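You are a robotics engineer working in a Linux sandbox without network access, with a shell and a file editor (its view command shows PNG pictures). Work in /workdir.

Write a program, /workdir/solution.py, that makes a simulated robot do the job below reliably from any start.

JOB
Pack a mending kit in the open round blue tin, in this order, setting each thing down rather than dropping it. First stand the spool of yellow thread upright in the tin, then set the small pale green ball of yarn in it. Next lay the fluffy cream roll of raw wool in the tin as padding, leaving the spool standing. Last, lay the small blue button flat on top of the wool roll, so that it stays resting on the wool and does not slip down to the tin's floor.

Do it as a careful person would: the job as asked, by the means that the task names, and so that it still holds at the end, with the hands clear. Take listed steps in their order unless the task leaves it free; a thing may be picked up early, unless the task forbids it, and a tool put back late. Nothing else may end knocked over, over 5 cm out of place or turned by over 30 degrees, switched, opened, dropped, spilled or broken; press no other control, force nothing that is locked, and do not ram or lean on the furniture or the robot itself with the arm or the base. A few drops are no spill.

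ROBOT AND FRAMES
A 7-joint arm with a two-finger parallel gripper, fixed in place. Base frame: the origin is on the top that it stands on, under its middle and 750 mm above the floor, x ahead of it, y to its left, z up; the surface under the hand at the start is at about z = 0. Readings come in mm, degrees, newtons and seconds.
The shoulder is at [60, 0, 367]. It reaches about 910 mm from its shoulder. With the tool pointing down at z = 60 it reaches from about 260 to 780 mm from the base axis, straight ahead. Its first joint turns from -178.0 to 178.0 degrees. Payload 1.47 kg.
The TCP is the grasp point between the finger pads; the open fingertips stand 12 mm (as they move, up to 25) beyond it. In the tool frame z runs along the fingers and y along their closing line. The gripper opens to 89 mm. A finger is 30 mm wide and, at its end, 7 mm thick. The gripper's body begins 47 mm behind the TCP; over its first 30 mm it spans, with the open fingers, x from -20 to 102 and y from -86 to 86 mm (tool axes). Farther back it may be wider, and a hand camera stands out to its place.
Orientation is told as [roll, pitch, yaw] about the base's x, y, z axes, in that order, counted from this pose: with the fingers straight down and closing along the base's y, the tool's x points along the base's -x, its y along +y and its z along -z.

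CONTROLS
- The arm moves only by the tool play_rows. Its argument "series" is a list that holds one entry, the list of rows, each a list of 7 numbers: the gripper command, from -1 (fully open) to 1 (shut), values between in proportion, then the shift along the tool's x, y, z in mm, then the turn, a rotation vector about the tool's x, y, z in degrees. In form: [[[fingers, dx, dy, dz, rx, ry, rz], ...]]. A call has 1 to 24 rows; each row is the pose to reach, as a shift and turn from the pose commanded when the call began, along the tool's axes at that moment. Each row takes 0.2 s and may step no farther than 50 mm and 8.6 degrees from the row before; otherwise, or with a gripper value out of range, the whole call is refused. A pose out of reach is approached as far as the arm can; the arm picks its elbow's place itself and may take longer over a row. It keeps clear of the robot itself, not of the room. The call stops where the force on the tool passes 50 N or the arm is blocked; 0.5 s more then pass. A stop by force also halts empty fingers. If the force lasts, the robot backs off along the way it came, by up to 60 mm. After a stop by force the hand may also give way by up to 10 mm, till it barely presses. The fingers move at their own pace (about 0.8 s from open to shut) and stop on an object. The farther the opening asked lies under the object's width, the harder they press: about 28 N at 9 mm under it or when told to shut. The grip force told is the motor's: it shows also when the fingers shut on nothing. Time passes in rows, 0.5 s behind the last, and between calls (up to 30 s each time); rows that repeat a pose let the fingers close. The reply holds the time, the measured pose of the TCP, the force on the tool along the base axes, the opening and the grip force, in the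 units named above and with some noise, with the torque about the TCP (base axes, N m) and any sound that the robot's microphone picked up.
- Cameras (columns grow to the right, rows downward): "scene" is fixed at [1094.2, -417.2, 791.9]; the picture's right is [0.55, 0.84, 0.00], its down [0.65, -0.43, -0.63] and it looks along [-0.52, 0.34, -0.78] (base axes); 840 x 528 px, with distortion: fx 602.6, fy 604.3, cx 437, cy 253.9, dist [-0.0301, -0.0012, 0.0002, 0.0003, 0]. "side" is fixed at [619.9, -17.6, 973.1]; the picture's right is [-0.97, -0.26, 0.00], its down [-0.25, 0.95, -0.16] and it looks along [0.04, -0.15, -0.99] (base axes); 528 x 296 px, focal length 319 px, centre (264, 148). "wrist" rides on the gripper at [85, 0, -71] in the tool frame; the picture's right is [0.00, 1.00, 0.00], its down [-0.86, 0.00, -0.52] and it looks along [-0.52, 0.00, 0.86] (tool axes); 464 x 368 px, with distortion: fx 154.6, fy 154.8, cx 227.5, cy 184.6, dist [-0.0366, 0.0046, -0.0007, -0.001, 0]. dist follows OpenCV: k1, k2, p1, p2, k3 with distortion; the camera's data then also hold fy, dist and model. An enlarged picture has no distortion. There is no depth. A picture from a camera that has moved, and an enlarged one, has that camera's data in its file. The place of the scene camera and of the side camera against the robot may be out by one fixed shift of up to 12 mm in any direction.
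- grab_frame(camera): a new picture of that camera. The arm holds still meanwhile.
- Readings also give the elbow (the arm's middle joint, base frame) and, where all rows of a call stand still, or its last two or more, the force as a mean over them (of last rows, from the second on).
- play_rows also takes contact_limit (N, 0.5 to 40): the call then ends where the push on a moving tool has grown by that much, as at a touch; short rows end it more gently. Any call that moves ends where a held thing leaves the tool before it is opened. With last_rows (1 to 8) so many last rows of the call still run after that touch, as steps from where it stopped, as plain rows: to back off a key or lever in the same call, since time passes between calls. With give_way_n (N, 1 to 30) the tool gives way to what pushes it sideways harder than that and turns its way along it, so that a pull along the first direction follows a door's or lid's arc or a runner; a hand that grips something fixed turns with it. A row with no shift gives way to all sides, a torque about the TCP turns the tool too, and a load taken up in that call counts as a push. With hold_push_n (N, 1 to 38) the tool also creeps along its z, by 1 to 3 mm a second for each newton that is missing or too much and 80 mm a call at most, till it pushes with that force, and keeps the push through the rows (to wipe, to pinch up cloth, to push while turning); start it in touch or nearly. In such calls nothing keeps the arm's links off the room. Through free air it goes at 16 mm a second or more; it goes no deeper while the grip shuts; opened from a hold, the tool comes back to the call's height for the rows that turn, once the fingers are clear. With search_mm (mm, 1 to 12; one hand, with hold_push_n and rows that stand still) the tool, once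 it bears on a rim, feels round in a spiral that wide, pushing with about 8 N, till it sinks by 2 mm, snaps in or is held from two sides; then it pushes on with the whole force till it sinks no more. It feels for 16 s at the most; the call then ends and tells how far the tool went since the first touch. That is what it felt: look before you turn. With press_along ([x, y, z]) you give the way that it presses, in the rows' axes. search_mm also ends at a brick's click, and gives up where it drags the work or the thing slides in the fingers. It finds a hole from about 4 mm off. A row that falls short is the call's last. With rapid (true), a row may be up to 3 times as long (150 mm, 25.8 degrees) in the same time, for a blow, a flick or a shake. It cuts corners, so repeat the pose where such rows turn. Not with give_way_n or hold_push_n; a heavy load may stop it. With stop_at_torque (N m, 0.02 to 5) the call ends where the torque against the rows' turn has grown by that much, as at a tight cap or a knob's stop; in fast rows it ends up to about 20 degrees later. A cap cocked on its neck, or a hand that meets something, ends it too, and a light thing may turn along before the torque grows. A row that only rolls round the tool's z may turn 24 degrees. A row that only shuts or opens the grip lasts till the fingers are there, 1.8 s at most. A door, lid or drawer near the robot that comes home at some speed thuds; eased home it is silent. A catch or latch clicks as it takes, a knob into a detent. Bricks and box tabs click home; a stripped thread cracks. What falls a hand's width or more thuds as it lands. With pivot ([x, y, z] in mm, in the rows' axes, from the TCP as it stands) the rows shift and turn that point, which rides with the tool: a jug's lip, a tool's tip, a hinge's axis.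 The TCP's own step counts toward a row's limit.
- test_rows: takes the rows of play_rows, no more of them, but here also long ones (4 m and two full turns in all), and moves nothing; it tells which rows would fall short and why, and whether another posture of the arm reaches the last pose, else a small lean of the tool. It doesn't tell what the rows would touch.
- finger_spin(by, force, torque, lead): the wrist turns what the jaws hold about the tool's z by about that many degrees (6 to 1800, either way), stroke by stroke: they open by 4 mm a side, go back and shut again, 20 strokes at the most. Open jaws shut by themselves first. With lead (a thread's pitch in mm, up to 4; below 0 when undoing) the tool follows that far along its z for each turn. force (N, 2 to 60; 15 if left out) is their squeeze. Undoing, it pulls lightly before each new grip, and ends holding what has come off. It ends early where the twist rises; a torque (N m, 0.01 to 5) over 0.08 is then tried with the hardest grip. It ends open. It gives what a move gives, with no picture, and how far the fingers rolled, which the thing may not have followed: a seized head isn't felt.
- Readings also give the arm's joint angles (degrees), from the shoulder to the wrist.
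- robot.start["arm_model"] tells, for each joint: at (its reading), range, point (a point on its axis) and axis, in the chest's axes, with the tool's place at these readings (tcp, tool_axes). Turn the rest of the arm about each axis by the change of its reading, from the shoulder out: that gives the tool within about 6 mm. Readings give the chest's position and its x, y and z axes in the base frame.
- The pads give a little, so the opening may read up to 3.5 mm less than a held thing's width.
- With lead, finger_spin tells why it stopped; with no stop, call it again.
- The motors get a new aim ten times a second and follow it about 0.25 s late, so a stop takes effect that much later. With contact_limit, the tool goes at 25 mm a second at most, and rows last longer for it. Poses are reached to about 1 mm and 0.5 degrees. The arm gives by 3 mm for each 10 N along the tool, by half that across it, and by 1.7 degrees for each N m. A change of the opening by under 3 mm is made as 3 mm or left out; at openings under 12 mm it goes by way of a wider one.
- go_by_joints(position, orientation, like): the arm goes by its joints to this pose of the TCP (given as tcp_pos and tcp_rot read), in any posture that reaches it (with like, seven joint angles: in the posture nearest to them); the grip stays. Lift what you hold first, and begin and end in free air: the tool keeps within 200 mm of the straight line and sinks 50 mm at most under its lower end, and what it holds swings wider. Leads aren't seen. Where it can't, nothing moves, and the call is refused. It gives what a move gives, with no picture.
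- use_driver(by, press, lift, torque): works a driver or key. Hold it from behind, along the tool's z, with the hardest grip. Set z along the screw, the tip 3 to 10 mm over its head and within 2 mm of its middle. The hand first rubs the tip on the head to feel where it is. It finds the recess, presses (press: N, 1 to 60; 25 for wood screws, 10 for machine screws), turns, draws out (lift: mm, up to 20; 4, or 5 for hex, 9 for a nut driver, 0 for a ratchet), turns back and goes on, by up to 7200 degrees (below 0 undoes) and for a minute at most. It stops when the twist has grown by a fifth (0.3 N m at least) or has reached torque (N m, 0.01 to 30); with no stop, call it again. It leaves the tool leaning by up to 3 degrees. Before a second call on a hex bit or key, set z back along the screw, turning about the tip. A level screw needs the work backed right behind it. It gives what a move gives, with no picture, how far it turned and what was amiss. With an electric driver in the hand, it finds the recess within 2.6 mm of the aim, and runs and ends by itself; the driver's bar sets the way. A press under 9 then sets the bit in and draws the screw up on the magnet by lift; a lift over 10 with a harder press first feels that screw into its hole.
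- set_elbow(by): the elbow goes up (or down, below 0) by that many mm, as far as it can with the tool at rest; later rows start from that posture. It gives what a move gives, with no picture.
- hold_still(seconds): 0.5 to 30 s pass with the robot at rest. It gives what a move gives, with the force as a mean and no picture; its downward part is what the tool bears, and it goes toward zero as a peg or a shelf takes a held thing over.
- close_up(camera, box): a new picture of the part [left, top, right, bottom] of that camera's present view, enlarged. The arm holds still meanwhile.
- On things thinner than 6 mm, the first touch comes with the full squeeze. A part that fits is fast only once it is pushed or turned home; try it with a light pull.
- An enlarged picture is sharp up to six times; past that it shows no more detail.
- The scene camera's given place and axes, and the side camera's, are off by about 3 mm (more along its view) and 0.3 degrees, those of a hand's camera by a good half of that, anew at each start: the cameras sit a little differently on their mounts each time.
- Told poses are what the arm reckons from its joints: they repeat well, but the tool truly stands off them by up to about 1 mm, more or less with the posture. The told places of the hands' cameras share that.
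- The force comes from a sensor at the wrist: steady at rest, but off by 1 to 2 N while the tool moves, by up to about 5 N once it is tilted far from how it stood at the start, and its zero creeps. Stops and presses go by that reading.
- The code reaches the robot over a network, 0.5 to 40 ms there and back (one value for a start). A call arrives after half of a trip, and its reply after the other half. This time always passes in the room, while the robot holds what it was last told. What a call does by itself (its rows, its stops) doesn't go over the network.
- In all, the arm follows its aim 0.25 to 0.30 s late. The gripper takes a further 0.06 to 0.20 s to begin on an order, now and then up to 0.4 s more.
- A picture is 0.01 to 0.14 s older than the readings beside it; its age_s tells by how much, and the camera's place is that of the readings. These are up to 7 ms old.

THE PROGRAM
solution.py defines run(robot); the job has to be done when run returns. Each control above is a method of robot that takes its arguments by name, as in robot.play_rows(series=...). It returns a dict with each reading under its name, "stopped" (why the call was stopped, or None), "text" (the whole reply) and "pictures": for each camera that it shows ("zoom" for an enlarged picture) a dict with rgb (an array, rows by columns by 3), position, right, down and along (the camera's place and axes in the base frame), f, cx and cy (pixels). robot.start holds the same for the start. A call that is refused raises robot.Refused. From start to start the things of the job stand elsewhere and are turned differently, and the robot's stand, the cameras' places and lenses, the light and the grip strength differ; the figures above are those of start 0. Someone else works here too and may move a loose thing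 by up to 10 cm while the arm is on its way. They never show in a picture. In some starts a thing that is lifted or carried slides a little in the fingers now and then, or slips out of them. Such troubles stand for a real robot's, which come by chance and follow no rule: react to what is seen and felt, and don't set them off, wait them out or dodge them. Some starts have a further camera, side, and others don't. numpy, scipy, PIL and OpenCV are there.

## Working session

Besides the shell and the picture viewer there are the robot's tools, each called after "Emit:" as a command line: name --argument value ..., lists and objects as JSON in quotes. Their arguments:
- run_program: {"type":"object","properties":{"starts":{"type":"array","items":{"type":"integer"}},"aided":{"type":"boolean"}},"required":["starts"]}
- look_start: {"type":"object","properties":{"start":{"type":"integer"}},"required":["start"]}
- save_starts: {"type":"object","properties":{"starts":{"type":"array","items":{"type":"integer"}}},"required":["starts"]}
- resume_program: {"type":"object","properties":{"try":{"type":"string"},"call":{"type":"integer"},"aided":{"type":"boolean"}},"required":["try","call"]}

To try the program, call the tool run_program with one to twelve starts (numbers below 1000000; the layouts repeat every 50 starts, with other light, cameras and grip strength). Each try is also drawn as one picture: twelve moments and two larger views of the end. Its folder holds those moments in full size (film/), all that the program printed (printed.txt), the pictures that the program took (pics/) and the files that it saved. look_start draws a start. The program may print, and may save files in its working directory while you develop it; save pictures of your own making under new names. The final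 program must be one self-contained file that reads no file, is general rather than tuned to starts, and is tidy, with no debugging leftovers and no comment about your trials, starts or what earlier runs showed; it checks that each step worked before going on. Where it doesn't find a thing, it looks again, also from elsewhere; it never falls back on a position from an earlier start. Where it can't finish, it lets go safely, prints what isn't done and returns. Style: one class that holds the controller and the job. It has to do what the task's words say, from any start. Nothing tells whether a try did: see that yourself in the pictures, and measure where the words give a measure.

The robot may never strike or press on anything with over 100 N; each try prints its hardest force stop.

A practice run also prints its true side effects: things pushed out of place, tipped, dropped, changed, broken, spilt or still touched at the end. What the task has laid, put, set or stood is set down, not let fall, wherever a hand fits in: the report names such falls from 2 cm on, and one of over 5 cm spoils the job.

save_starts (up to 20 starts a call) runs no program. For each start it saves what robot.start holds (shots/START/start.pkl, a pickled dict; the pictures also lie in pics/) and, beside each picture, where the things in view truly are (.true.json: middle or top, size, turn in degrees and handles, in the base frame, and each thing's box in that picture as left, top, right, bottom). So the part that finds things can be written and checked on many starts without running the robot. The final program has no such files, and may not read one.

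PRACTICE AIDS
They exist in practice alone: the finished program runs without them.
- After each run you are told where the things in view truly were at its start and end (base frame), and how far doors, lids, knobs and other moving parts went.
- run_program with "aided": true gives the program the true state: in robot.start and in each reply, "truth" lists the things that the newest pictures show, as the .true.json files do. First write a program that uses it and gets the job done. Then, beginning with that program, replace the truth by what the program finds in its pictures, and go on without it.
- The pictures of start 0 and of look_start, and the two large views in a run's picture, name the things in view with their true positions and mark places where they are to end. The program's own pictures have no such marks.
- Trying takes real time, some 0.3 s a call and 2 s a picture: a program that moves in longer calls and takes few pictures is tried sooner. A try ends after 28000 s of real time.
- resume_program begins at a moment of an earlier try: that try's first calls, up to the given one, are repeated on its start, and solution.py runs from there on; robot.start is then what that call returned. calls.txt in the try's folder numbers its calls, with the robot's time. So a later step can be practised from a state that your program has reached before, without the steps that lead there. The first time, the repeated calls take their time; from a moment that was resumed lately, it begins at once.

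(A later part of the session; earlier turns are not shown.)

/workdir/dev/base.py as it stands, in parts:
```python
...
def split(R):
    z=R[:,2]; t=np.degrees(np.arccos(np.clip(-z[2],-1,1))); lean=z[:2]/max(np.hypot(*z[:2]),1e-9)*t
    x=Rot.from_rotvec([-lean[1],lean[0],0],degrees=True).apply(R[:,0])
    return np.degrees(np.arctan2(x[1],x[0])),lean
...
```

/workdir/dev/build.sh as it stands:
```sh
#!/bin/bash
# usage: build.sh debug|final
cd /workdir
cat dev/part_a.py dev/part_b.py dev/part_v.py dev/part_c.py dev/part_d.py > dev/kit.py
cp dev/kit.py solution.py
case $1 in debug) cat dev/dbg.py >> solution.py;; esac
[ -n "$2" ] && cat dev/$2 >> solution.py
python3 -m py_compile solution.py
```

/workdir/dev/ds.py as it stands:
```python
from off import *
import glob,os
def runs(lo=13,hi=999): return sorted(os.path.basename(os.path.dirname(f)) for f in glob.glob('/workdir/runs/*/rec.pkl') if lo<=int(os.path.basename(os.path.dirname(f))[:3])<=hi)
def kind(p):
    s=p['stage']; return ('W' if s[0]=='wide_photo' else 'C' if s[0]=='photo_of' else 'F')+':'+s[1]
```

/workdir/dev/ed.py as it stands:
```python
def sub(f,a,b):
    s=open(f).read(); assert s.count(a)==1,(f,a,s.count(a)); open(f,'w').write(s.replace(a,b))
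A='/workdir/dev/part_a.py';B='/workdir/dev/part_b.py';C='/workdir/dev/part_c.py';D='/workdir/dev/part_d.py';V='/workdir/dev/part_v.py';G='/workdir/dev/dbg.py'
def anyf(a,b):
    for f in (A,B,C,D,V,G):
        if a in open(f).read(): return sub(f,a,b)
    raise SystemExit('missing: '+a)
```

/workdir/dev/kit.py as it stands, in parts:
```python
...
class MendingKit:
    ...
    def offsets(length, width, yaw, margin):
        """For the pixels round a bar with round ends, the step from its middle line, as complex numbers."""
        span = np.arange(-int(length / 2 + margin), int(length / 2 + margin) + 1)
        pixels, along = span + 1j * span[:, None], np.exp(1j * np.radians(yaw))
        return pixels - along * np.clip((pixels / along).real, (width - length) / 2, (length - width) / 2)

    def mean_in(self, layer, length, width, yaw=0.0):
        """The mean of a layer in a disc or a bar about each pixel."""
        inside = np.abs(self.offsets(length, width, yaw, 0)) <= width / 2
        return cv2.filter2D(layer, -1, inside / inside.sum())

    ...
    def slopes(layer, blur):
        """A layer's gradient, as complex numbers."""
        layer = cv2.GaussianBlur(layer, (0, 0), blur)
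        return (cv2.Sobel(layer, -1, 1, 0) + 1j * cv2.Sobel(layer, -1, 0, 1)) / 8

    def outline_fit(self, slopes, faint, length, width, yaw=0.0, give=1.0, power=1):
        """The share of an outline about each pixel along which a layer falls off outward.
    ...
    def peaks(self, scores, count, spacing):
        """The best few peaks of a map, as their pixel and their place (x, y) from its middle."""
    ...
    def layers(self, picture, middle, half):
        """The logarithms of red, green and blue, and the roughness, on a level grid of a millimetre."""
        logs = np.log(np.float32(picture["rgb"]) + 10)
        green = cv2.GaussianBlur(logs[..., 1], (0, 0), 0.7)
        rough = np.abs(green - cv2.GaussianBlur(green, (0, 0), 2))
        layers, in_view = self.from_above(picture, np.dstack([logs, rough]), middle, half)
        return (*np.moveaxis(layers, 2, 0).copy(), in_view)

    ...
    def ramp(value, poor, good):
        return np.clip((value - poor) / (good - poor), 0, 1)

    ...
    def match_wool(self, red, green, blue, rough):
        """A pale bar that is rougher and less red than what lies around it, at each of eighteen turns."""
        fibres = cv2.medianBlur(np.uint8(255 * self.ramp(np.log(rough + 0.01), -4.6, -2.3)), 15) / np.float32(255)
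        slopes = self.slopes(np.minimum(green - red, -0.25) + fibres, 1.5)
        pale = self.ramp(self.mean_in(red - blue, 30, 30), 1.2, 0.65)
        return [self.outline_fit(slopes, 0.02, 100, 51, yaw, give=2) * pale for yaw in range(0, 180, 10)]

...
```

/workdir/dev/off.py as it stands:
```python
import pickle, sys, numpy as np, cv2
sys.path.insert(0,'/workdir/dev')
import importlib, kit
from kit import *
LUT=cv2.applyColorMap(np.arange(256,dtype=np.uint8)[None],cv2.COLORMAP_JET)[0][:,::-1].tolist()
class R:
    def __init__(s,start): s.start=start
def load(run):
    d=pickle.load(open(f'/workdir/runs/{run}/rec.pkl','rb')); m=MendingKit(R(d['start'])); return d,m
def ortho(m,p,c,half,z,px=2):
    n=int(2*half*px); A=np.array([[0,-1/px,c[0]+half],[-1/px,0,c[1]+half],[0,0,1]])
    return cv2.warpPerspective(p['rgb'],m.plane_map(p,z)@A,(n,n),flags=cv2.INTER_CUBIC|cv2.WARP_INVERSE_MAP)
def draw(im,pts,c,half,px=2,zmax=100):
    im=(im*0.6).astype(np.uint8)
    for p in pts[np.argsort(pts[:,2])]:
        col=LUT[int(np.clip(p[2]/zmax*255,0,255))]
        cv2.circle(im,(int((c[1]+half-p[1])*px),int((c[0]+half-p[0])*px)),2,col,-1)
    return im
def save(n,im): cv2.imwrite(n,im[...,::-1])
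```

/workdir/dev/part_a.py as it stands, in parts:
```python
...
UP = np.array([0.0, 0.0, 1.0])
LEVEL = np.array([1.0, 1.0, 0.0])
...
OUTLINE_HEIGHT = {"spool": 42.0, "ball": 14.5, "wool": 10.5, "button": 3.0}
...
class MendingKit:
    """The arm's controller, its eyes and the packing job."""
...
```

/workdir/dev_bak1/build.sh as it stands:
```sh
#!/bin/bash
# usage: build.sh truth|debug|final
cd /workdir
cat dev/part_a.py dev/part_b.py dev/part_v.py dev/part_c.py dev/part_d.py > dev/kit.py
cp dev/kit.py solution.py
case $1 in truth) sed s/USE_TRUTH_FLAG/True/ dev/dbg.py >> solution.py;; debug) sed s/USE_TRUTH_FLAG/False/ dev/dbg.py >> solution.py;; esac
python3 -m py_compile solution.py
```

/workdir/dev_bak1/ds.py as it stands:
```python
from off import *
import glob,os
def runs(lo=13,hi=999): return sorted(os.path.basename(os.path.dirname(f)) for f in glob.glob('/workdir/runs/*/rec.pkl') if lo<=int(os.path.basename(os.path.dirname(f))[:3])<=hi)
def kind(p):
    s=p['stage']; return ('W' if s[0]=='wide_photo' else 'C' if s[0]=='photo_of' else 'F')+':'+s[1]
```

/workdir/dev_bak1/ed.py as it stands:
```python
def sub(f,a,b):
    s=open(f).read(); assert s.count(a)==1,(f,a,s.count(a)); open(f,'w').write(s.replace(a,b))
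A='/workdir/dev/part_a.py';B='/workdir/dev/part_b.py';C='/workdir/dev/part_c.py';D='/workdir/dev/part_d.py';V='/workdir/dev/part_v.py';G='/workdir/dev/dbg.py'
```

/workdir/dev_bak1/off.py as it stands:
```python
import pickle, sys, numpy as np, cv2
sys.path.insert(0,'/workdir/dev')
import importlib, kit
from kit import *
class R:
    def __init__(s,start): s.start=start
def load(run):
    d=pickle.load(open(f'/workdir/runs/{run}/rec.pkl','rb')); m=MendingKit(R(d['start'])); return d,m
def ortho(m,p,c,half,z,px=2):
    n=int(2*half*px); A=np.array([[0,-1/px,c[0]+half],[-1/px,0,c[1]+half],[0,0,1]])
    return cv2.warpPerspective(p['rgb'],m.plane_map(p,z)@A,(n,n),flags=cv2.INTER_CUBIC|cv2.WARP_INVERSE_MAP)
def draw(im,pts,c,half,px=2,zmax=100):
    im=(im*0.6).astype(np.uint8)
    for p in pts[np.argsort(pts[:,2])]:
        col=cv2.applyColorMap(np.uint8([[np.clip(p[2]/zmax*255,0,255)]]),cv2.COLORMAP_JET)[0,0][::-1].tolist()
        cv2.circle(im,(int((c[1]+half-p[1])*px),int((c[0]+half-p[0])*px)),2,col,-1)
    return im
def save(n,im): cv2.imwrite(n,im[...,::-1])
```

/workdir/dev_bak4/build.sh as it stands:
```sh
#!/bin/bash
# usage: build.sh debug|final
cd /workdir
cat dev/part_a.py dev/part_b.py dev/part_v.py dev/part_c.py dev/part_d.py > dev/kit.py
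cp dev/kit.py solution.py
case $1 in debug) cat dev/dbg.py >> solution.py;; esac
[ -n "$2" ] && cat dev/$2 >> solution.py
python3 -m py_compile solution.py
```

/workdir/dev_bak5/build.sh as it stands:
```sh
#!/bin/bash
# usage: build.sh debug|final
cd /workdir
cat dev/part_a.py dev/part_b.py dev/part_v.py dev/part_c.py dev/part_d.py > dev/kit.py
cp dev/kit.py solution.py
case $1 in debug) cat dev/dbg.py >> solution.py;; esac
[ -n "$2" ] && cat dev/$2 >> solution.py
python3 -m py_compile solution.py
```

```bash
cd /workdir && python3 - <<'E'
import glob,re,collections
for name in ('spool','ball','wool','button'):
    C=collections.Counter(); L=[]
    for f in sorted(glob.glob('runs/0[3-5]*/log.txt')):
        t=open(f).read().split('\n')
        n=sum(1 for l in t if f'spot {name} pic' in l and ' 130 ' in l)
        v=sum(1 for l in t if re.search(f'spot {name} pic [1-9]\\d* 400',l))
        C[min(n,10)]+=1
        if v or n>4: L.append((f.split('/')[1],n,v))
    print(name,sorted(C.items())); print('   ',L)
E
ls runs | wc -l; du -sh runs; df -h /workdir | tail -1
```

```text
spool [(0, 4), (1, 74), (2, 2), (3, 9), (4, 4), (5, 2), (6, 2), (7, 1), (10, 1)]
    [('030_start102', 14, 0), ('032_start113', 6, 0), ('034_start139', 6, 0), ('038_start160', 1, 1), ('043_start169', 5, 0), ('045_start167', 7, 0), ('047_start47', 5, 0)]
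ball [(0, 9), (1, 90)]
    [('050_start47', 1, 1)]
wool [(0, 9), (1, 71), (3, 1), (5, 5), (7, 1), (9, 2), (10, 10)]
    [('030_start86', 7, 0), ('030_start87', 5, 0), ('032_start108', 5, 0), ('034_start131', 5, 0), ('034_start137', 17, 1), ('035_start154', 5, 0), ('035_start158', 5, 0), ('047_start47', 9, 0), ('050_start147', 22, 3), ('050_start47', 29, 3), ('050_start97', 41, 5), ('051_start197', 18, 3), ('051_start247', 29, 5), ('051_start258', 9, 0), ('051_start297', 86, 8), ('051_start347', 45, 5), ('051_start397', 46, 5), ('051_start447', 50, 5)]
button [(0, 7), (1, 73), (2, 4), (3, 6), (4, 2), (7, 3), (8, 2), (9, 1), (10, 1)]
    [('030_start87', 1, 2), ('032_start115', 7, 10), ('033_start115', 4, 2), ('034_start137', 1, 2), ('035_start160', 10, 8), ('039_start160', 8, 0), ('040_start0', 7, 0), ('040_start3', 8, 0), ('040_start5', 7, 0), ('040_start7', 9, 0), ('043_start165', 1, 2)]
225
12G	runs
/dev/vda        252G   14G   68G  17% /
```

```bash
cd /workdir/dev && cat z5.py; python3 - <<'E'
import pickle
d=pickle.load(open('/workdir/dev/z5_wool.pkl','rb')); print(type(d),len(d)); print(d[0] if isinstance(d,list) else list(d.items())[:2])
E
```

```text
from ds import *
from multiprocessing import Pool
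cv2.setNumThreads(1)
name=sys.argv[1]; data=[o for o in pickle.load(open('cache2.pkl','rb')) if o['name']==name]
class M(MendingKit):
    def ball(self, red, green, blue, rough, mix):
        greenness = 2 * green - 1.25 * red - 0.75 * blue
        ring = np.uint8(np.abs(np.abs(self.offsets(0, 0, 0, 31)) - 30) < 1)
        greener = self.mean_in(greenness, 26, 26) - cv2.dilate(self.mean_in(greenness, 10, 10), ring)
        pale = self.mean_in(self.ramp(np.abs(green - blue) + 2 * np.abs(red - green), 1.0, 0.7), 36, 36)
        slopes = self.slopes(mix[0]*red+mix[1]*green+mix[2]*blue, 1.3)
        weight = self.ramp(pale, 0.6, 0.94) * self.ramp(greener, -0.08, 0.05)
        return [self.outline_fit(slopes, 0.04, length, 41, yaw, give=1.2) * weight
                for length, yaw in ((41, 0), (47, 0), (47, 45), (47, 90), (47, 135))]
m=M(R({}))
V={'now':lambda L:getattr(m,'match_'+name)(*L)}
if name=='ball' and len(sys.argv)>2: V.update({str(x):(lambda L,x=x:m.ball(*L,x)) for x in ((-5,9,-3),(-5,7.5,-1.5))})
def one(o):
    mid=o['near']+OUTLINE_HEIGHT[name]*UP; reach=o['reach']
    *L,iv=m.layers(o['p'],mid,reach+55)
    off=m.offsets(0,0,0,reach+55); ok=iv*(np.abs(off)<=reach)
    if o['t'] is None: dist=np.abs(off)*0+999
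    else: q=o['t']-o['near']; dist=np.abs(off-(q[0]+1j*q[1]))
    r={}
    for k,f in V.items():
        s=np.array(f(L)).max(0)*ok
        r[k]=(float((s*(dist<12)).max()),float((s*(dist>30)).max()))
    return r
with Pool(2) as P: res=P.map(one,data,8)
pickle.dump([(o['run'],o['k'],o['p']['idx'],r) for o,r in zip(data,res)],open(f'z5_{name}.pkl','wb'))
for kk in sorted({o['k'] for o in data}):
    for v in V:
        a=np.array([r[v] for o,r in zip(data,res) if o['k']==kk])
        print('%-14s %-16s n %3d true'%(kk,v,len(a)),np.percentile(a[:,0],[0,3,10,50]).round(2),'false',np.percentile(a[:,1],[50,90,97,100]).round(2))
<class 'list'> 385
('017_start1', 'absent', 12, {'now': (0.0, 0.2736702859401703)})
```

```bash
cd /workdir/dev && cat cache2.py && python3 - <<'E'
import pickle,collections
d=[o for o in pickle.load(open('/workdir/dev/cache2.pkl','rb')) if o['name']=='wool']
print(collections.Counter((o['k'],o['reach']) for o in d), d[0].keys())
E
```

```text
from ds import *
import re
# samples for all things, from aided and unaided runs: places come from the run's own maps and puts
out=[]
def proj(p,x):
    d=x-p['position']; z=d@p['along']; return np.array([p['cx']+p['f']*(d@p['right'])/z,p['cy']+p['f']*(d@p['down'])/z])
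for r in runs(17):
    d,m=load(r)
    log=open(f'/workdir/runs/{r}/log.txt').read().split('\n')
    tins=[re.search(r'tin pic \S+ 20 \[\s*([-\d.]+)\s+([-\d.]+)',l) for l in log]; tins=[[float(g[1]),float(g[2]),0] for g in tins if g]
    if not tins: continue
    tin=np.mean(tins,0); m.tin=tin
    pics=[{k:v for k,v in p.items() if k!='truth'} for p in d['pics']]
    seen=set()
    for c in d['calls']:
        if c[0]!='map': continue
        name,thing,idx=c[1:4]; t=thing['at']
        add=[(pics[idx],t,250),(pics[idx+1],t,80)]
        if name not in seen and kind(pics[0])=='W:look_at': add.append((pics[0],tin,400))
        seen.add(name)
        for p in pics[idx+2:idx+12]:
            if kind(p)=='C:pick' and p['item']==name: add.append((p,t,30)); break
        for p,near,reach in add:
            u=proj(p,t)
            if 15<u[0]<449 and 15<u[1]<359 and m.sees_past_tin(p['position'],t):
                out.append(dict(run=r,k=kind(p)+str(reach),name=name,p=p,t=t,yaw=thing['yaw'],near=near,reach=reach,tin=tin))
    put={}
    for l in log:
        g=re.match(r'([\d.]+) PUT (\w+) True \[\s*([-\d.]+)\s+([-\d.]+)\s+([-\d.]+)',l)
        if g: put[g[2]]=(float(g[1]),np.array([float(g[k]) for k in (3,4,5)]))
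    for p in pics:
        if p['stage'][0]=='photo_of' and p['stage'][1]=='inspect':
            for n in STEPS:
                there=n in put and put[n][0]<p.get('time',0)
                z=25 if n=='button' else 4
                out.append(dict(run=r,k='inspect' if there else 'absent',name=n,p=p,t=put[n][1] if there else None,near=tin+z*UP,reach=90,tin=tin))
pickle.dump(out,open('/workdir/dev/cache2.pkl','wb')); print(len(out))
Counter({('absent', 90): 126, ('inspect', 90): 115, ('W:look_at250', 250): 37, ('C:study80', 80): 37, ('W:look_at400', 400): 37, ('C:pick30', 30): 33}) dict_keys(['run', 'k', 'name', 'p', 't', 'near', 'reach', 'tin'])
```

```bash
cd /workdir/dev && cat > w3.py <<'E'
from ds import *
from multiprocessing import Pool
import re
cv2.setNumThreads(1)
def cands(m,p,near,reach,t):
    middle = near + OUTLINE_HEIGHT['wool'] * UP
    *layers, in_view = m.layers(p, middle, reach + 55)
    fits = np.array(m.match_wool(*layers))
    scores = fits.max(axis=0) * in_view * (np.abs(m.offsets(0, 0, 0, reach + 55)) <= reach)
    L=np.dstack(layers); out=[]
    pk=list(m.peaks(scores,5,25))
    if t is not None:
        q=(t-near)[:2]; d=np.abs(m.offsets(0,0,0,reach+55)-(q[0]+1j*q[1])); s=scores*(d<14)
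        if s.max()>0.15: pk=[next(m.peaks(s,1,25))]+[(px,pl) for px,pl in pk if np.hypot(*(pl[:2]-q))>45]
        else: pk=[(px,pl) for px,pl in pk if np.hypot(*(pl[:2]-q))>45]
    for px,pl in pk:
        T=t is not None and np.hypot(*(near+pl-t)[:2])<16
        if scores[px]<0.36 and not T: continue
        yaw=10*fits[:,px[0],px[1]].argmax(); c,s=np.cos(np.radians(yaw)),np.sin(np.radians(yaw))
        A=np.array([[c,-s,0],[s,c,0]]); A[:,2]=np.array([px[1],px[0]])-A[:,:2]@[80,60]
        out.append(dict(T=T,score=float(scores[px]),at=(near+pl)[:2],patch=cv2.warpAffine(L,A,(161,121),flags=cv2.INTER_LINEAR|cv2.WARP_INVERSE_MAP,borderMode=cv2.BORDER_REPLICATE).astype(np.float16)))
    return out
def one(run):
    try: d,m=load(run)
    except Exception: return []
    log=open(f'/workdir/runs/{run}/log.txt').read()
    tins=re.findall(r'tin pic \S+ 20 \[\s*([-\d.]+)\s+([-\d.]+)',log)
    maps=[c for c in d['calls'] if c[0]=='map' and c[1]=='wool']
    put=re.findall(r'([\d.]+) PUT wool True \[\s*([-\d.]+)\s+([-\d.]+)',log)
    if not tins or not maps or len(put)!=1: return []
    if len(maps)>1 and run!='051_start297': return []
    tin=np.r_[np.float64(tins).mean(0),0]; m.tin=tin; t=maps[-1][2]['at']; tp=np.r_[np.float64(put[0][1:]),4]; out=[]; n=0
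    for p in d['pics']:
        k=kind(p); under=p['position']*LEVEL-150*p['down']*LEVEL; job=None
        if p['idx']==0 and k=='W:look_at': job=('wide',tin,400,t)
        elif p['item']=='wool' and not p['held']:
            mid=p['position']+p['along']*0; 
            ray=p['along']*p['f']+p['right']*(232-p['cx'])+p['down']*(184-p['cy']); c=(p['position']+ray*(10-p['position'][2])/ray[2])*LEVEL
            if k=='W:look_at' and p['stage'][2]=='leads': job=('wide',under,400,t)
            elif k=='W:look_at' and p['stage'][2]=='study' and p['idx']%2==0 or p['idx']==maps[-1][3]: job=('mid',under+50*p['down']*LEVEL,150,t)
            elif k=='C:study': job=('close',c,30,t)
            elif k=='C:pick': job=('pick',t,20,t)
        if k=='C:inspect' and n<4:
            there=p['time']>float(put[0][0]); n+=1
            job=('tin' if there else 'absent',tin+4*UP,90,tp if there else None)
        if job:
            for c in cands(m,p,*job[1:]): out.append(dict(c,run=run,idx=p['idx'],k=job[0]))
    return out
if __name__=='__main__':
    R=runs(30); print(len(R),flush=True)
    with Pool(2) as P: res=sum(P.map(one,R,1),[])
    pickle.dump(res,open('w3.pkl','wb')); print(len(res))
E
OMP_NUM_THREADS=1 timeout 1500 python3 w3.py
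```

```text
95
Still running in the background as job /tmp/bash_jobs.1000/1503d7437366 (pid 12009).
```

```bash
cd /workdir/dev && cat > w4.py <<'E'
from ds import *
import collections
D=pickle.load(open('w3.pkl','rb')); print(len(D),collections.Counter((o['k'],bool(o['T'])) for o in D))
for k in ('wide','mid','close','pick','tin','absent'):
    t=[o['score'] for o in D if o['k']==k and o['T']]; f=[o['score'] for o in D if o['k']==k and not o['T']]
    print(k,'true',np.percentile(t,[0,3,10,50]).round(2) if t else '','false',np.percentile(f,[50,90,99,100]).round(2) if f else '')
def im(o):
    r=np.clip(np.exp(o['patch'][...,:3].astype(np.float32))-10,0,255).astype(np.uint8).copy()
    cv2.putText(r,f"{o['k']} {o['score']:.2f} {o['run'][4:].replace('start','')}",(2,10),0,0.35,(0,255,255),1); return r
T=sorted([o for o in D if o['T']],key=lambda o:o['score'])[:32]
seen=set(); F=[]
for o in sorted([o for o in D if not o['T']],key=lambda o:-o['score']):
    key=(o['k'],int(o['at'][0]//40),int(o['at'][1]//40))
    if key not in seen: seen.add(key); F.append(o)
ims=[im(o) for o in T+F[:32]]
save('m1.png',np.vstack([np.hstack(ims[k:k+8]) for k in range(0,64,8)]))
E
OMP_NUM_THREADS=1 timeout 300 python3 w4.py
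```

```text
2201 Counter({('mid', False): 645, ('wide', False): 558, ('close', False): 315, ('tin', True): 165, ('absent', False): 115, ('wide', True): 95, ('mid', True): 94, ('close', True): 87, ('pick', True): 87, ('tin', False): 40})
wide true [0.23 0.39 0.47 0.64] false [0.45 0.51 0.54 0.55]
mid true [0.29 0.35 0.55 0.68] false [0.41 0.47 0.52 0.56]
close true [0.63 0.66 0.68 0.71] false [0.41 0.5  0.58 0.59]
pick true [0.58 0.61 0.64 0.69] false 
tin true [0.53 0.55 0.58 0.64] false [0.38 0.41 0.44 0.45]
absent true  false [0.38 0.41 0.42 0.45]
```

View /workdir/dev/m1.png

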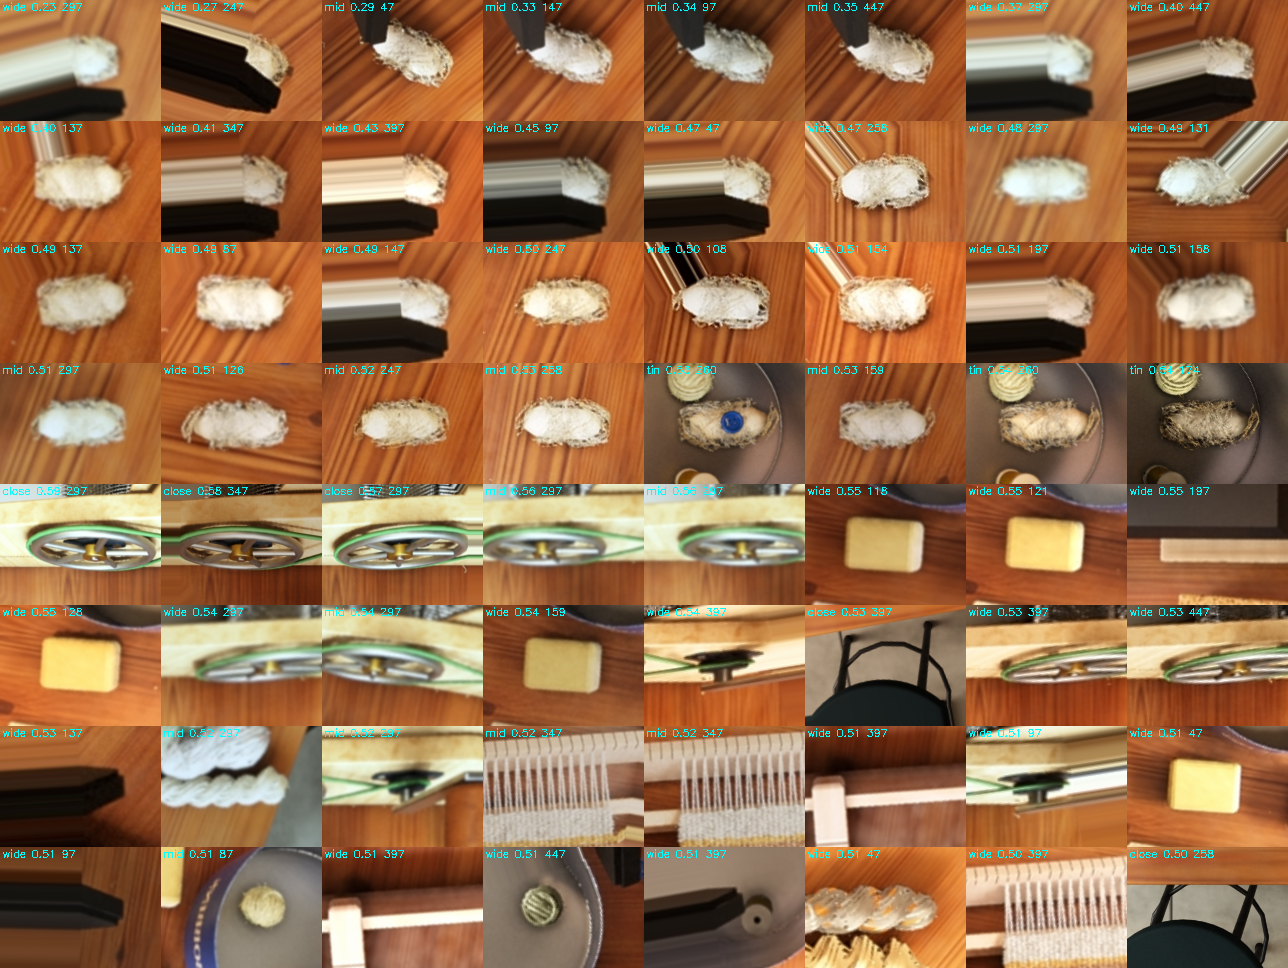

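```bash
cd /workdir/dev && cat > w5.py <<'E'
from ds import *
m=MendingKit(R({}))
D=pickle.load(open('w3.pkl','rb'))
y,x=np.mgrid[-60:61,-80:81]; 
def off(l,w): return (x+1j*y)-np.clip(x,(w-l)/2,(l-w)/2)
dist=np.abs(off(100,51))
core=np.abs(off(76,30))<=15; bar=dist<=25.5; ring=(dist>30)&(dist<45)
for o in D:
    r,g,b,ro=np.moveaxis(o['patch'].astype(np.float32),2,0).copy()
    fibres = cv2.medianBlur(np.uint8(255 * m.ramp(np.log(ro + 0.01), -4.6, -2.3)), 15) / np.float32(255)
    sl=m.slopes(np.minimum(g-r,-0.25)+fibres,1.5); f=sl/(np.abs(sl)+0.02)
    O=off(100,51); w=np.exp(-((np.abs(O)-25.5)/2)**2/2); v=(f*np.conj(-O/(np.abs(O)+1e-6))).real
    part=lambda k:(v*w*k).sum()/(w*k).sum()
    o['f']=dict(s=o['score'],contrast=b[core].mean()-b[ring].mean(),gc=g[core].mean()-g[ring].mean(),ends=min(part(x>25),part(x<-25)),sides=min(part((abs(x)<=25)&(y>0)),part((abs(x)<=25)&(y<0))),
       gb=(g-b)[core].mean(),rb=(r-b)[core].mean(),std=g[core].std(),cstd=(r-g)[core].std(),rough=fibres[bar].mean(),rc=fibres[bar].mean()-fibres[ring].mean())
pickle.dump([{k:v for k,v in o.items() if k!='patch'} for o in D],open('w5.pkl','wb'))
for f in D[0]['f']:
    print(f)
    for k in ('wide','mid','close','pick','tin'):
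        t=[o['f'][f] for o in D if o['k']==k and o['T'] and o['score']>0.46]; n=[o['f'][f] for o in D if o['k']==k and not o['T'] and o['score']>0.44]
        print('   %-6s'%k,'true',np.percentile(t,[0,3,50,97,100]).round(2),'false',len(n),np.percentile(n,[0,10,25,50,75,90,100]).round(2) if n else '')
E
OMP_NUM_THREADS=1 timeout 300 python3 w5.py
```

```text
s
   wide   true [0.47 0.48 0.64 0.74 0.76] false 339 [0.44 0.45 0.45 0.47 0.5  0.52 0.55]
   mid    true [0.51 0.53 0.68 0.76 0.77] false 150 [0.44 0.45 0.45 0.47 0.49 0.5  0.56]
   close  true [0.63 0.66 0.71 0.75 0.77] false 85 [0.44 0.44 0.45 0.48 0.52 0.56 0.59]
   pick   true [0.58 0.61 0.69 0.75 0.75] false 0 
   tin    true [0.53 0.55 0.64 0.7  0.76] false 1 [0.45 0.45 0.45 0.45 0.45 0.45 0.45]
contrast
   wide   true [1.14 1.24 1.53 1.73 1.83] false 339 [-1.12 -0.05  0.27  0.61  0.92  1.15  1.44]
   mid    true [1.12 1.25 1.48 1.73 1.79] false 150 [-0.35 -0.29 -0.11  0.28  0.6   1.04  1.32]
   close  true [1.11 1.24 1.47 1.72 1.8 ] false 85 [-0.56 -0.4   0.03  0.23  0.51  1.07  1.18]
   pick   true [0.69 0.9  1.29 1.61 1.68] false 0 
   tin    true [0.04 0.12 0.41 0.75 0.8 ] false 1 [0.13 0.13 0.13 0.13 0.13 0.13 0.13]
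gc
   wide   true [0.63 0.69 0.98 1.27 1.36] false 339 [-1.26 -0.13  0.2   0.38  0.71  1.08  1.36]
   mid    true [0.62 0.68 0.97 1.29 1.34] false 150 [-0.4  -0.29 -0.18  0.16  0.49  0.71  1.43]
   close  true [0.61 0.69 0.98 1.26 1.35] false 85 [-0.45 -0.34 -0.1   0.07  0.47  0.68  1.22]
   pick   true [0.43 0.65 0.92 1.22 1.3 ] false 0 
   tin    true [0.   0.08 0.37 0.72 0.81] false 1 [0.25 0.25 0.25 0.25 0.25 0.25 0.25]
ends
   wide   true [0.14 0.17 0.54 0.73 0.75] false 339 [-0.01  0.2   0.28  0.33  0.42  0.53  0.62]
   mid    true [0.26 0.31 0.59 0.69 0.72] false 150 [0.02 0.17 0.24 0.31 0.36 0.42 0.53]
   close  true [0.48 0.51 0.59 0.69 0.7 ] false 85 [0.17 0.29 0.32 0.37 0.41 0.46 0.52]
   pick   true [0.25 0.45 0.58 0.65 0.66] false 0 
   tin    true [0.24 0.34 0.52 0.65 0.71] false 1 [0.23 0.23 0.23 0.23 0.23 0.23 0.23]
sides
   wide   true [0.25 0.32 0.64 0.76 0.78] false 339 [0.   0.24 0.37 0.48 0.58 0.64 0.71]
   mid    true [0.38 0.48 0.68 0.77 0.78] false 150 [0.02 0.25 0.33 0.48 0.58 0.65 0.73]
   close  true [0.66 0.7  0.76 0.8  0.8 ] false 85 [-0.05  0.23  0.38  0.57  0.68  0.73  0.76]
   pick   true [0.61 0.64 0.76 0.81 0.81] false 0 
   tin    true [0.47 0.56 0.69 0.78 0.8 ] false 1 [0.38 0.38 0.38 0.38 0.38 0.38 0.38]
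gb
   wide   true [0.04 0.06 0.12 0.2  0.22] false 339 [0.01 0.14 0.19 0.25 0.41 0.52 0.82]
   mid    true [0.04 0.07 0.13 0.21 0.25] false 150 [-0.32  0.06  0.13  0.16  0.22  0.32  0.55]
   close  true [0.04 0.07 0.13 0.2  0.24] false 85 [0.01 0.09 0.14 0.21 0.23 0.28 0.56]
   pick   true [0.06 0.08 0.15 0.23 0.24] false 0 
   tin    true [-0.05 -0.    0.15  0.26  0.34] false 1 [0.26 0.26 0.26 0.26 0.26 0.26 0.26]
rb
   wide   true [0.02 0.06 0.19 0.34 0.36] false 339 [0.03 0.25 0.33 0.47 0.59 0.67 1.16]
   mid    true [0.   0.09 0.2  0.35 0.38] false 150 [-0.41  0.07  0.17  0.3   0.39  0.46  0.69]
   close  true [-0.    0.08  0.2   0.35  0.36] false 85 [-0.08  0.14  0.18  0.21  0.29  0.52  0.71]
   pick   true [0.04 0.1  0.25 0.37 0.39] false 0 
   tin    true [-0.16 -0.03  0.21  0.42  0.57] false 1 [0.38 0.38 0.38 0.38 0.38 0.38 0.38]
std
   wide   true [0.06 0.08 0.12 0.22 0.41] false 339 [0.03 0.06 0.15 0.32 0.49 0.59 0.79]
   mid    true [0.06 0.08 0.13 0.22 0.26] false 150 [0.04 0.2  0.29 0.39 0.5  0.63 0.86]
   close  true [0.08 0.08 0.14 0.21 0.31] false 85 [0.14 0.22 0.33 0.4  0.43 0.53 0.69]
   pick   true [0.1  0.12 0.19 0.29 0.3 ] false 0 
   tin    true [0.13 0.14 0.25 0.41 0.44] false 1 [0.27 0.27 0.27 0.27 0.27 0.27 0.27]
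cstd
   wide   true [0.02 0.02 0.03 0.05 0.09] false 339 [0.01 0.03 0.05 0.08 0.15 0.19 0.48]
   mid    true [0.02 0.03 0.04 0.06 0.1 ] false 150 [0.01 0.03 0.05 0.1  0.14 0.16 0.27]
   close  true [0.02 0.03 0.05 0.08 0.09] false 85 [0.01 0.03 0.07 0.16 0.18 0.19 0.21]
   pick   true [0.03 0.03 0.05 0.09 0.1 ] false 0 
   tin    true [0.02 0.02 0.04 0.27 0.29] false 1 [0.03 0.03 0.03 0.03 0.03 0.03 0.03]
rough
   wide   true [0.59 0.68 0.78 0.91 0.93] false 339 [0.57 0.63 0.67 0.79 0.86 0.89 0.98]
   mid    true [0.59 0.63 0.75 0.88 0.9 ] false 150 [0.53 0.62 0.71 0.8  0.94 0.98 0.99]
   close  true [0.47 0.59 0.7  0.83 0.87] false 85 [0.3  0.48 0.66 0.75 0.78 0.9  0.96]
   pick   true [0.64 0.65 0.77 0.87 0.89] false 0 
   tin    true [0.55 0.66 0.79 0.9  0.94] false 1 [0.66 0.66 0.66 0.66 0.66 0.66 0.66]
rc
   wide   true [-0.04 -0.01  0.15  0.23  0.25] false 339 [-0.06  0.    0.1   0.24  0.29  0.35  0.49]
   mid    true [-0.03  0.    0.14  0.25  0.27] false 150 [-0.08  0.05  0.24  0.29  0.34  0.38  0.46]
   close  true [0.14 0.16 0.29 0.4  0.42] false 85 [-0.05  0.14  0.22  0.36  0.39  0.41  0.46]
   pick   true [0.21 0.23 0.4  0.54 0.59] false 0 
   tin    true [0.3  0.34 0.5  0.6  0.64] false 1 [0.38 0.38 0.38 0.38 0.38 0.38 0.38]
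```

```bash
cd /workdir/dev && cat > w6.py <<'E'
from ds import *
import collections
m=MendingKit(R({}))
D=pickle.load(open('w3.pkl','rb'))
y,x=np.mgrid[-60:61,-80:81]; rr=np.hypot(x,y)
for o in D:
    r,g,b,ro=np.moveaxis(o.pop('patch').astype(np.float32),2,0)
    o['c']=b[rr<=15].mean()-b[rr<=60].mean(); o['rb']=(r-b)[rr<=15].mean()
    o['raw']=o['score']/max(m.ramp(o['rb'],1.2,0.65),0.05)
for k in ('wide','mid','close','pick','tin','absent'):
    t=[o['c'] for o in D if o['k']==k and o['T'] and o['score']>0.46]; n=[o['c'] for o in D if o['k']==k and not o['T'] and o['score']>0.40]
    print('   %-6s'%k,'true',np.percentile(t,[0,3,10,50,97,100]).round(2) if t else '','false',len(n),np.percentile(n,[0,10,25,50,75,90,100]).round(2) if n else '')
def ev(nm,fn):
    print(nm); P=collections.defaultdict(list)
    for o in D: o['v']=fn(o); P[o['run'],o['idx'],o['k']].append(o)
    for k in ('wide','mid','close','pick','tin','absent'):
        t=[o['v'] for o in D if o['k']==k and o['T'] and o['score']>0.44]; n=[o['v'] for o in D if o['k']==k and not o['T']]
        rk=collections.Counter(sum(q['v']>o['v'] for q in l) for kk,l in P.items() if kk[2]==k for o in l if o['T'] and o['score']>0.44)
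        print('   %-6s'%k,'true',np.percentile(t,[0,3,10,50]).round(2) if t else '','false',np.percentile(n,[90,99,100]).round(2) if n else '','leads',sum(v>0.435 for v in n),dict(rk))
ev('now',lambda o:o['score'])
for a,b_,p in ((-3,0.8,0.65),(-3,0.8,0.5),(-4,0.8,0.45),(-2.5,0.7,0.5)):
    ev(str((a,b_,p)),lambda o:o['raw']*m.ramp(o['c'],a,b_)*m.ramp(o['rb'],1.2,p))
E
OMP_NUM_THREADS=1 timeout 300 python3 w6.py
```

```text
   wide   true [0.81 0.89 0.95 1.07 1.26 1.44] false 549 [-0.98 -0.15  0.13  0.49  0.68  0.9   1.53]
   mid    true [0.8  0.9  0.94 1.05 1.27 1.35] false 365 [-0.91 -0.24 -0.06  0.22  0.59  0.76  0.96]
   close  true [0.81 0.9  0.95 1.06 1.28 1.38] false 175 [-0.49 -0.39 -0.25  0.15  0.4   0.82  1.  ]
   pick   true [0.61 0.68 0.73 0.96 1.22 1.28] false 0 
   tin    true [0.01 0.1  0.16 0.34 0.65 0.73] false 9 [-0.17 -0.15 -0.11 -0.08  0.02  0.14  0.15]
   absent true  false 15 [-0.11 -0.05 -0.03  0.02  0.12  0.26  0.35]
now
   wide   true [0.45 0.48 0.5  0.64] false [0.51 0.54 0.55] leads 372 {0: 77, 1: 7, 2: 2, 3: 2}
   mid    true [0.51 0.53 0.57 0.68] false [0.47 0.52 0.56] leads 164 {0: 90}
   close  true [0.63 0.66 0.68 0.71] false [0.5  0.58 0.59] leads 93 {0: 87}
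   pick   true [0.58 0.61 0.64 0.69] false  leads 0 {0: 87}
   tin    true [0.53 0.55 0.58 0.64] false [0.41 0.44 0.45] leads 1 {0: 165}
   absent true  false [0.41 0.42 0.45] leads 1 {}
(-3, 0.8, 0.65)
   wide   true [0.45 0.48 0.5  0.64] false [0.48 0.53 0.55] leads 159 {np.int64(0): 84, np.int64(1): 4}
   mid    true [0.51 0.53 0.57 0.68] false [0.42 0.47 0.49] leads 39 {np.int64(0): 90}
   close  true [0.63 0.66 0.68 0.71] false [0.44 0.48 0.52] leads 37 {np.int64(0): 87}
   pick   true [0.56 0.59 0.64 0.69] false  leads 0 {np.int64(0): 87}
   tin    true [0.47 0.5  0.51 0.56] false [0.34 0.35 0.35] leads 0 {np.int64(0): 165}
   absent true  false [0.34 0.36 0.38] leads 0 {}
(-3, 0.8, 0.5)
   wide   true [0.45 0.48 0.5  0.64] false [0.45 0.49 0.54] leads 90 {np.int64(0): 86, np.int64(1): 2}
   mid    true [0.51 0.53 0.57 0.68] false [0.41 0.46 0.49] leads 34 {np.int64(0): 90}
   close  true [0.63 0.66 0.68 0.71] false [0.44 0.48 0.52] leads 33 {np.int64(0): 87}
   pick   true [0.56 0.59 0.64 0.69] false  leads 0 {np.int64(0): 87}
   tin    true [0.47 0.5  0.51 0.56] false [0.34 0.35 0.35] leads 0 {np.int64(0): 165}
   absent true  false [0.34 0.36 0.38] leads 0 {}
(-4, 0.8, 0.45)
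   wide   true [0.45 0.48 0.5  0.64] false [0.45 0.49 0.54] leads 83 {np.int64(0): 86, np.int64(1): 2}
   mid    true [0.51 0.53 0.57 0.68] false [0.42 0.47 0.51] leads 37 {np.int64(0): 90}
   close  true [0.63 0.66 0.68 0.71] false [0.45 0.5  0.52] leads 49 {np.int64(0): 87}
   pick   true [0.57 0.59 0.64 0.69] false  leads 0 {np.int64(0): 87}
   tin    true [0.48 0.52 0.53 0.58] false [0.35 0.36 0.36] leads 0 {np.int64(0): 165}
   absent true  false [0.35 0.37 0.4 ] leads 0 {}
(-2.5, 0.7, 0.5)
   wide   true [0.45 0.48 0.5  0.64] false [0.45 0.49 0.54] leads 106 {np.int64(0): 86, np.int64(1): 2}
   mid    true [0.51 0.53 0.57 0.68] false [0.42 0.47 0.5 ] leads 39 {np.int64(0): 90}
   close  true [0.63 0.66 0.68 0.71] false [0.44 0.49 0.53] leads 34 {np.int64(0): 87}
   pick   true [0.58 0.6  0.64 0.69] false  leads 0 {np.int64(0): 87}
   tin    true [0.47 0.5  0.52 0.56] false [0.34 0.35 0.36] leads 0 {np.int64(0): 165}
   absent true  false [0.34 0.36 0.39] leads 0 {}
```

```bash
cd /workdir/dev && python3 - <<'E'
from ed import *
anyf('''        """A pale bar that is rougher and less red than what lies around it, at each of eighteen turns."""''','''        """A pale bar that is brighter, rougher and less red than what lies around it, at each of eighteen turns."""''')
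anyf('''        pale = self.ramp(self.mean_in(red - blue, 30, 30), 1.2, 0.65)
        return [self.outline_fit(slopes, 0.02, 100, 51, yaw, give=2) * pale for yaw in range(0, 180, 10)]
''','''        brighter = self.mean_in(blue, 30, 30) - self.mean_in(blue, 120, 120)
        weight = self.ramp(self.mean_in(red - blue, 30, 30), 1.2, 0.5) * self.ramp(brighter, -3, 0.8)
        return [self.outline_fit(slopes, 0.02, 100, 51, yaw, give=2) * weight for yaw in range(0, 180, 10)]
''')
E
./build.sh debug && cp w3.pkl w3_old.pkl && sed -i 's/R=runs(30)/R=runs(43)/' w3.py && OMP_NUM_THREADS=1 timeout 570 python3 w3.py && OMP_NUM_THREADS=1 python3 w4.py && python3 - <<'E'
import pickle,numpy as np
A={(o['run'],o['idx']):o for o in pickle.load(open('/workdir/dev/w3_old.pkl','rb')) if o['T']}
B=[o for o in pickle.load(open('/workdir/dev/w3.pkl','rb')) if o['T']]
for k in ('close','tin'):
    d=[np.hypot(*(o['at']-A[o['run'],o['idx']]['at'])) for o in B if o['k']==k and (o['run'],o['idx']) in A]; print(k,len(d),np.percentile(d,[50,90,100]).round(2))
E
```

```text
30
771
771 Counter({('wide', False): 290, ('mid', False): 209, ('close', False): 100, ('tin', True): 51, ('wide', True): 34, ('mid', True): 32, ('close', True): 27, ('pick', True): 27, ('absent', False): 1})
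wide true [0.22 0.23 0.4  0.61] false [0.41 0.46 0.49 0.5 ]
mid true [0.29 0.33 0.36 0.64] false [0.4  0.44 0.48 0.49]
close true [0.63 0.66 0.67 0.71] false [0.42 0.47 0.5  0.52]
pick true [0.62 0.64 0.65 0.7 ] false 
tin true [0.48 0.5  0.52 0.56] false 
absent true  false [0.36 0.36 0.36 0.36]
close 27 [0. 0. 0.]
tin 51 [0.12 0.53 0.7 ]
```

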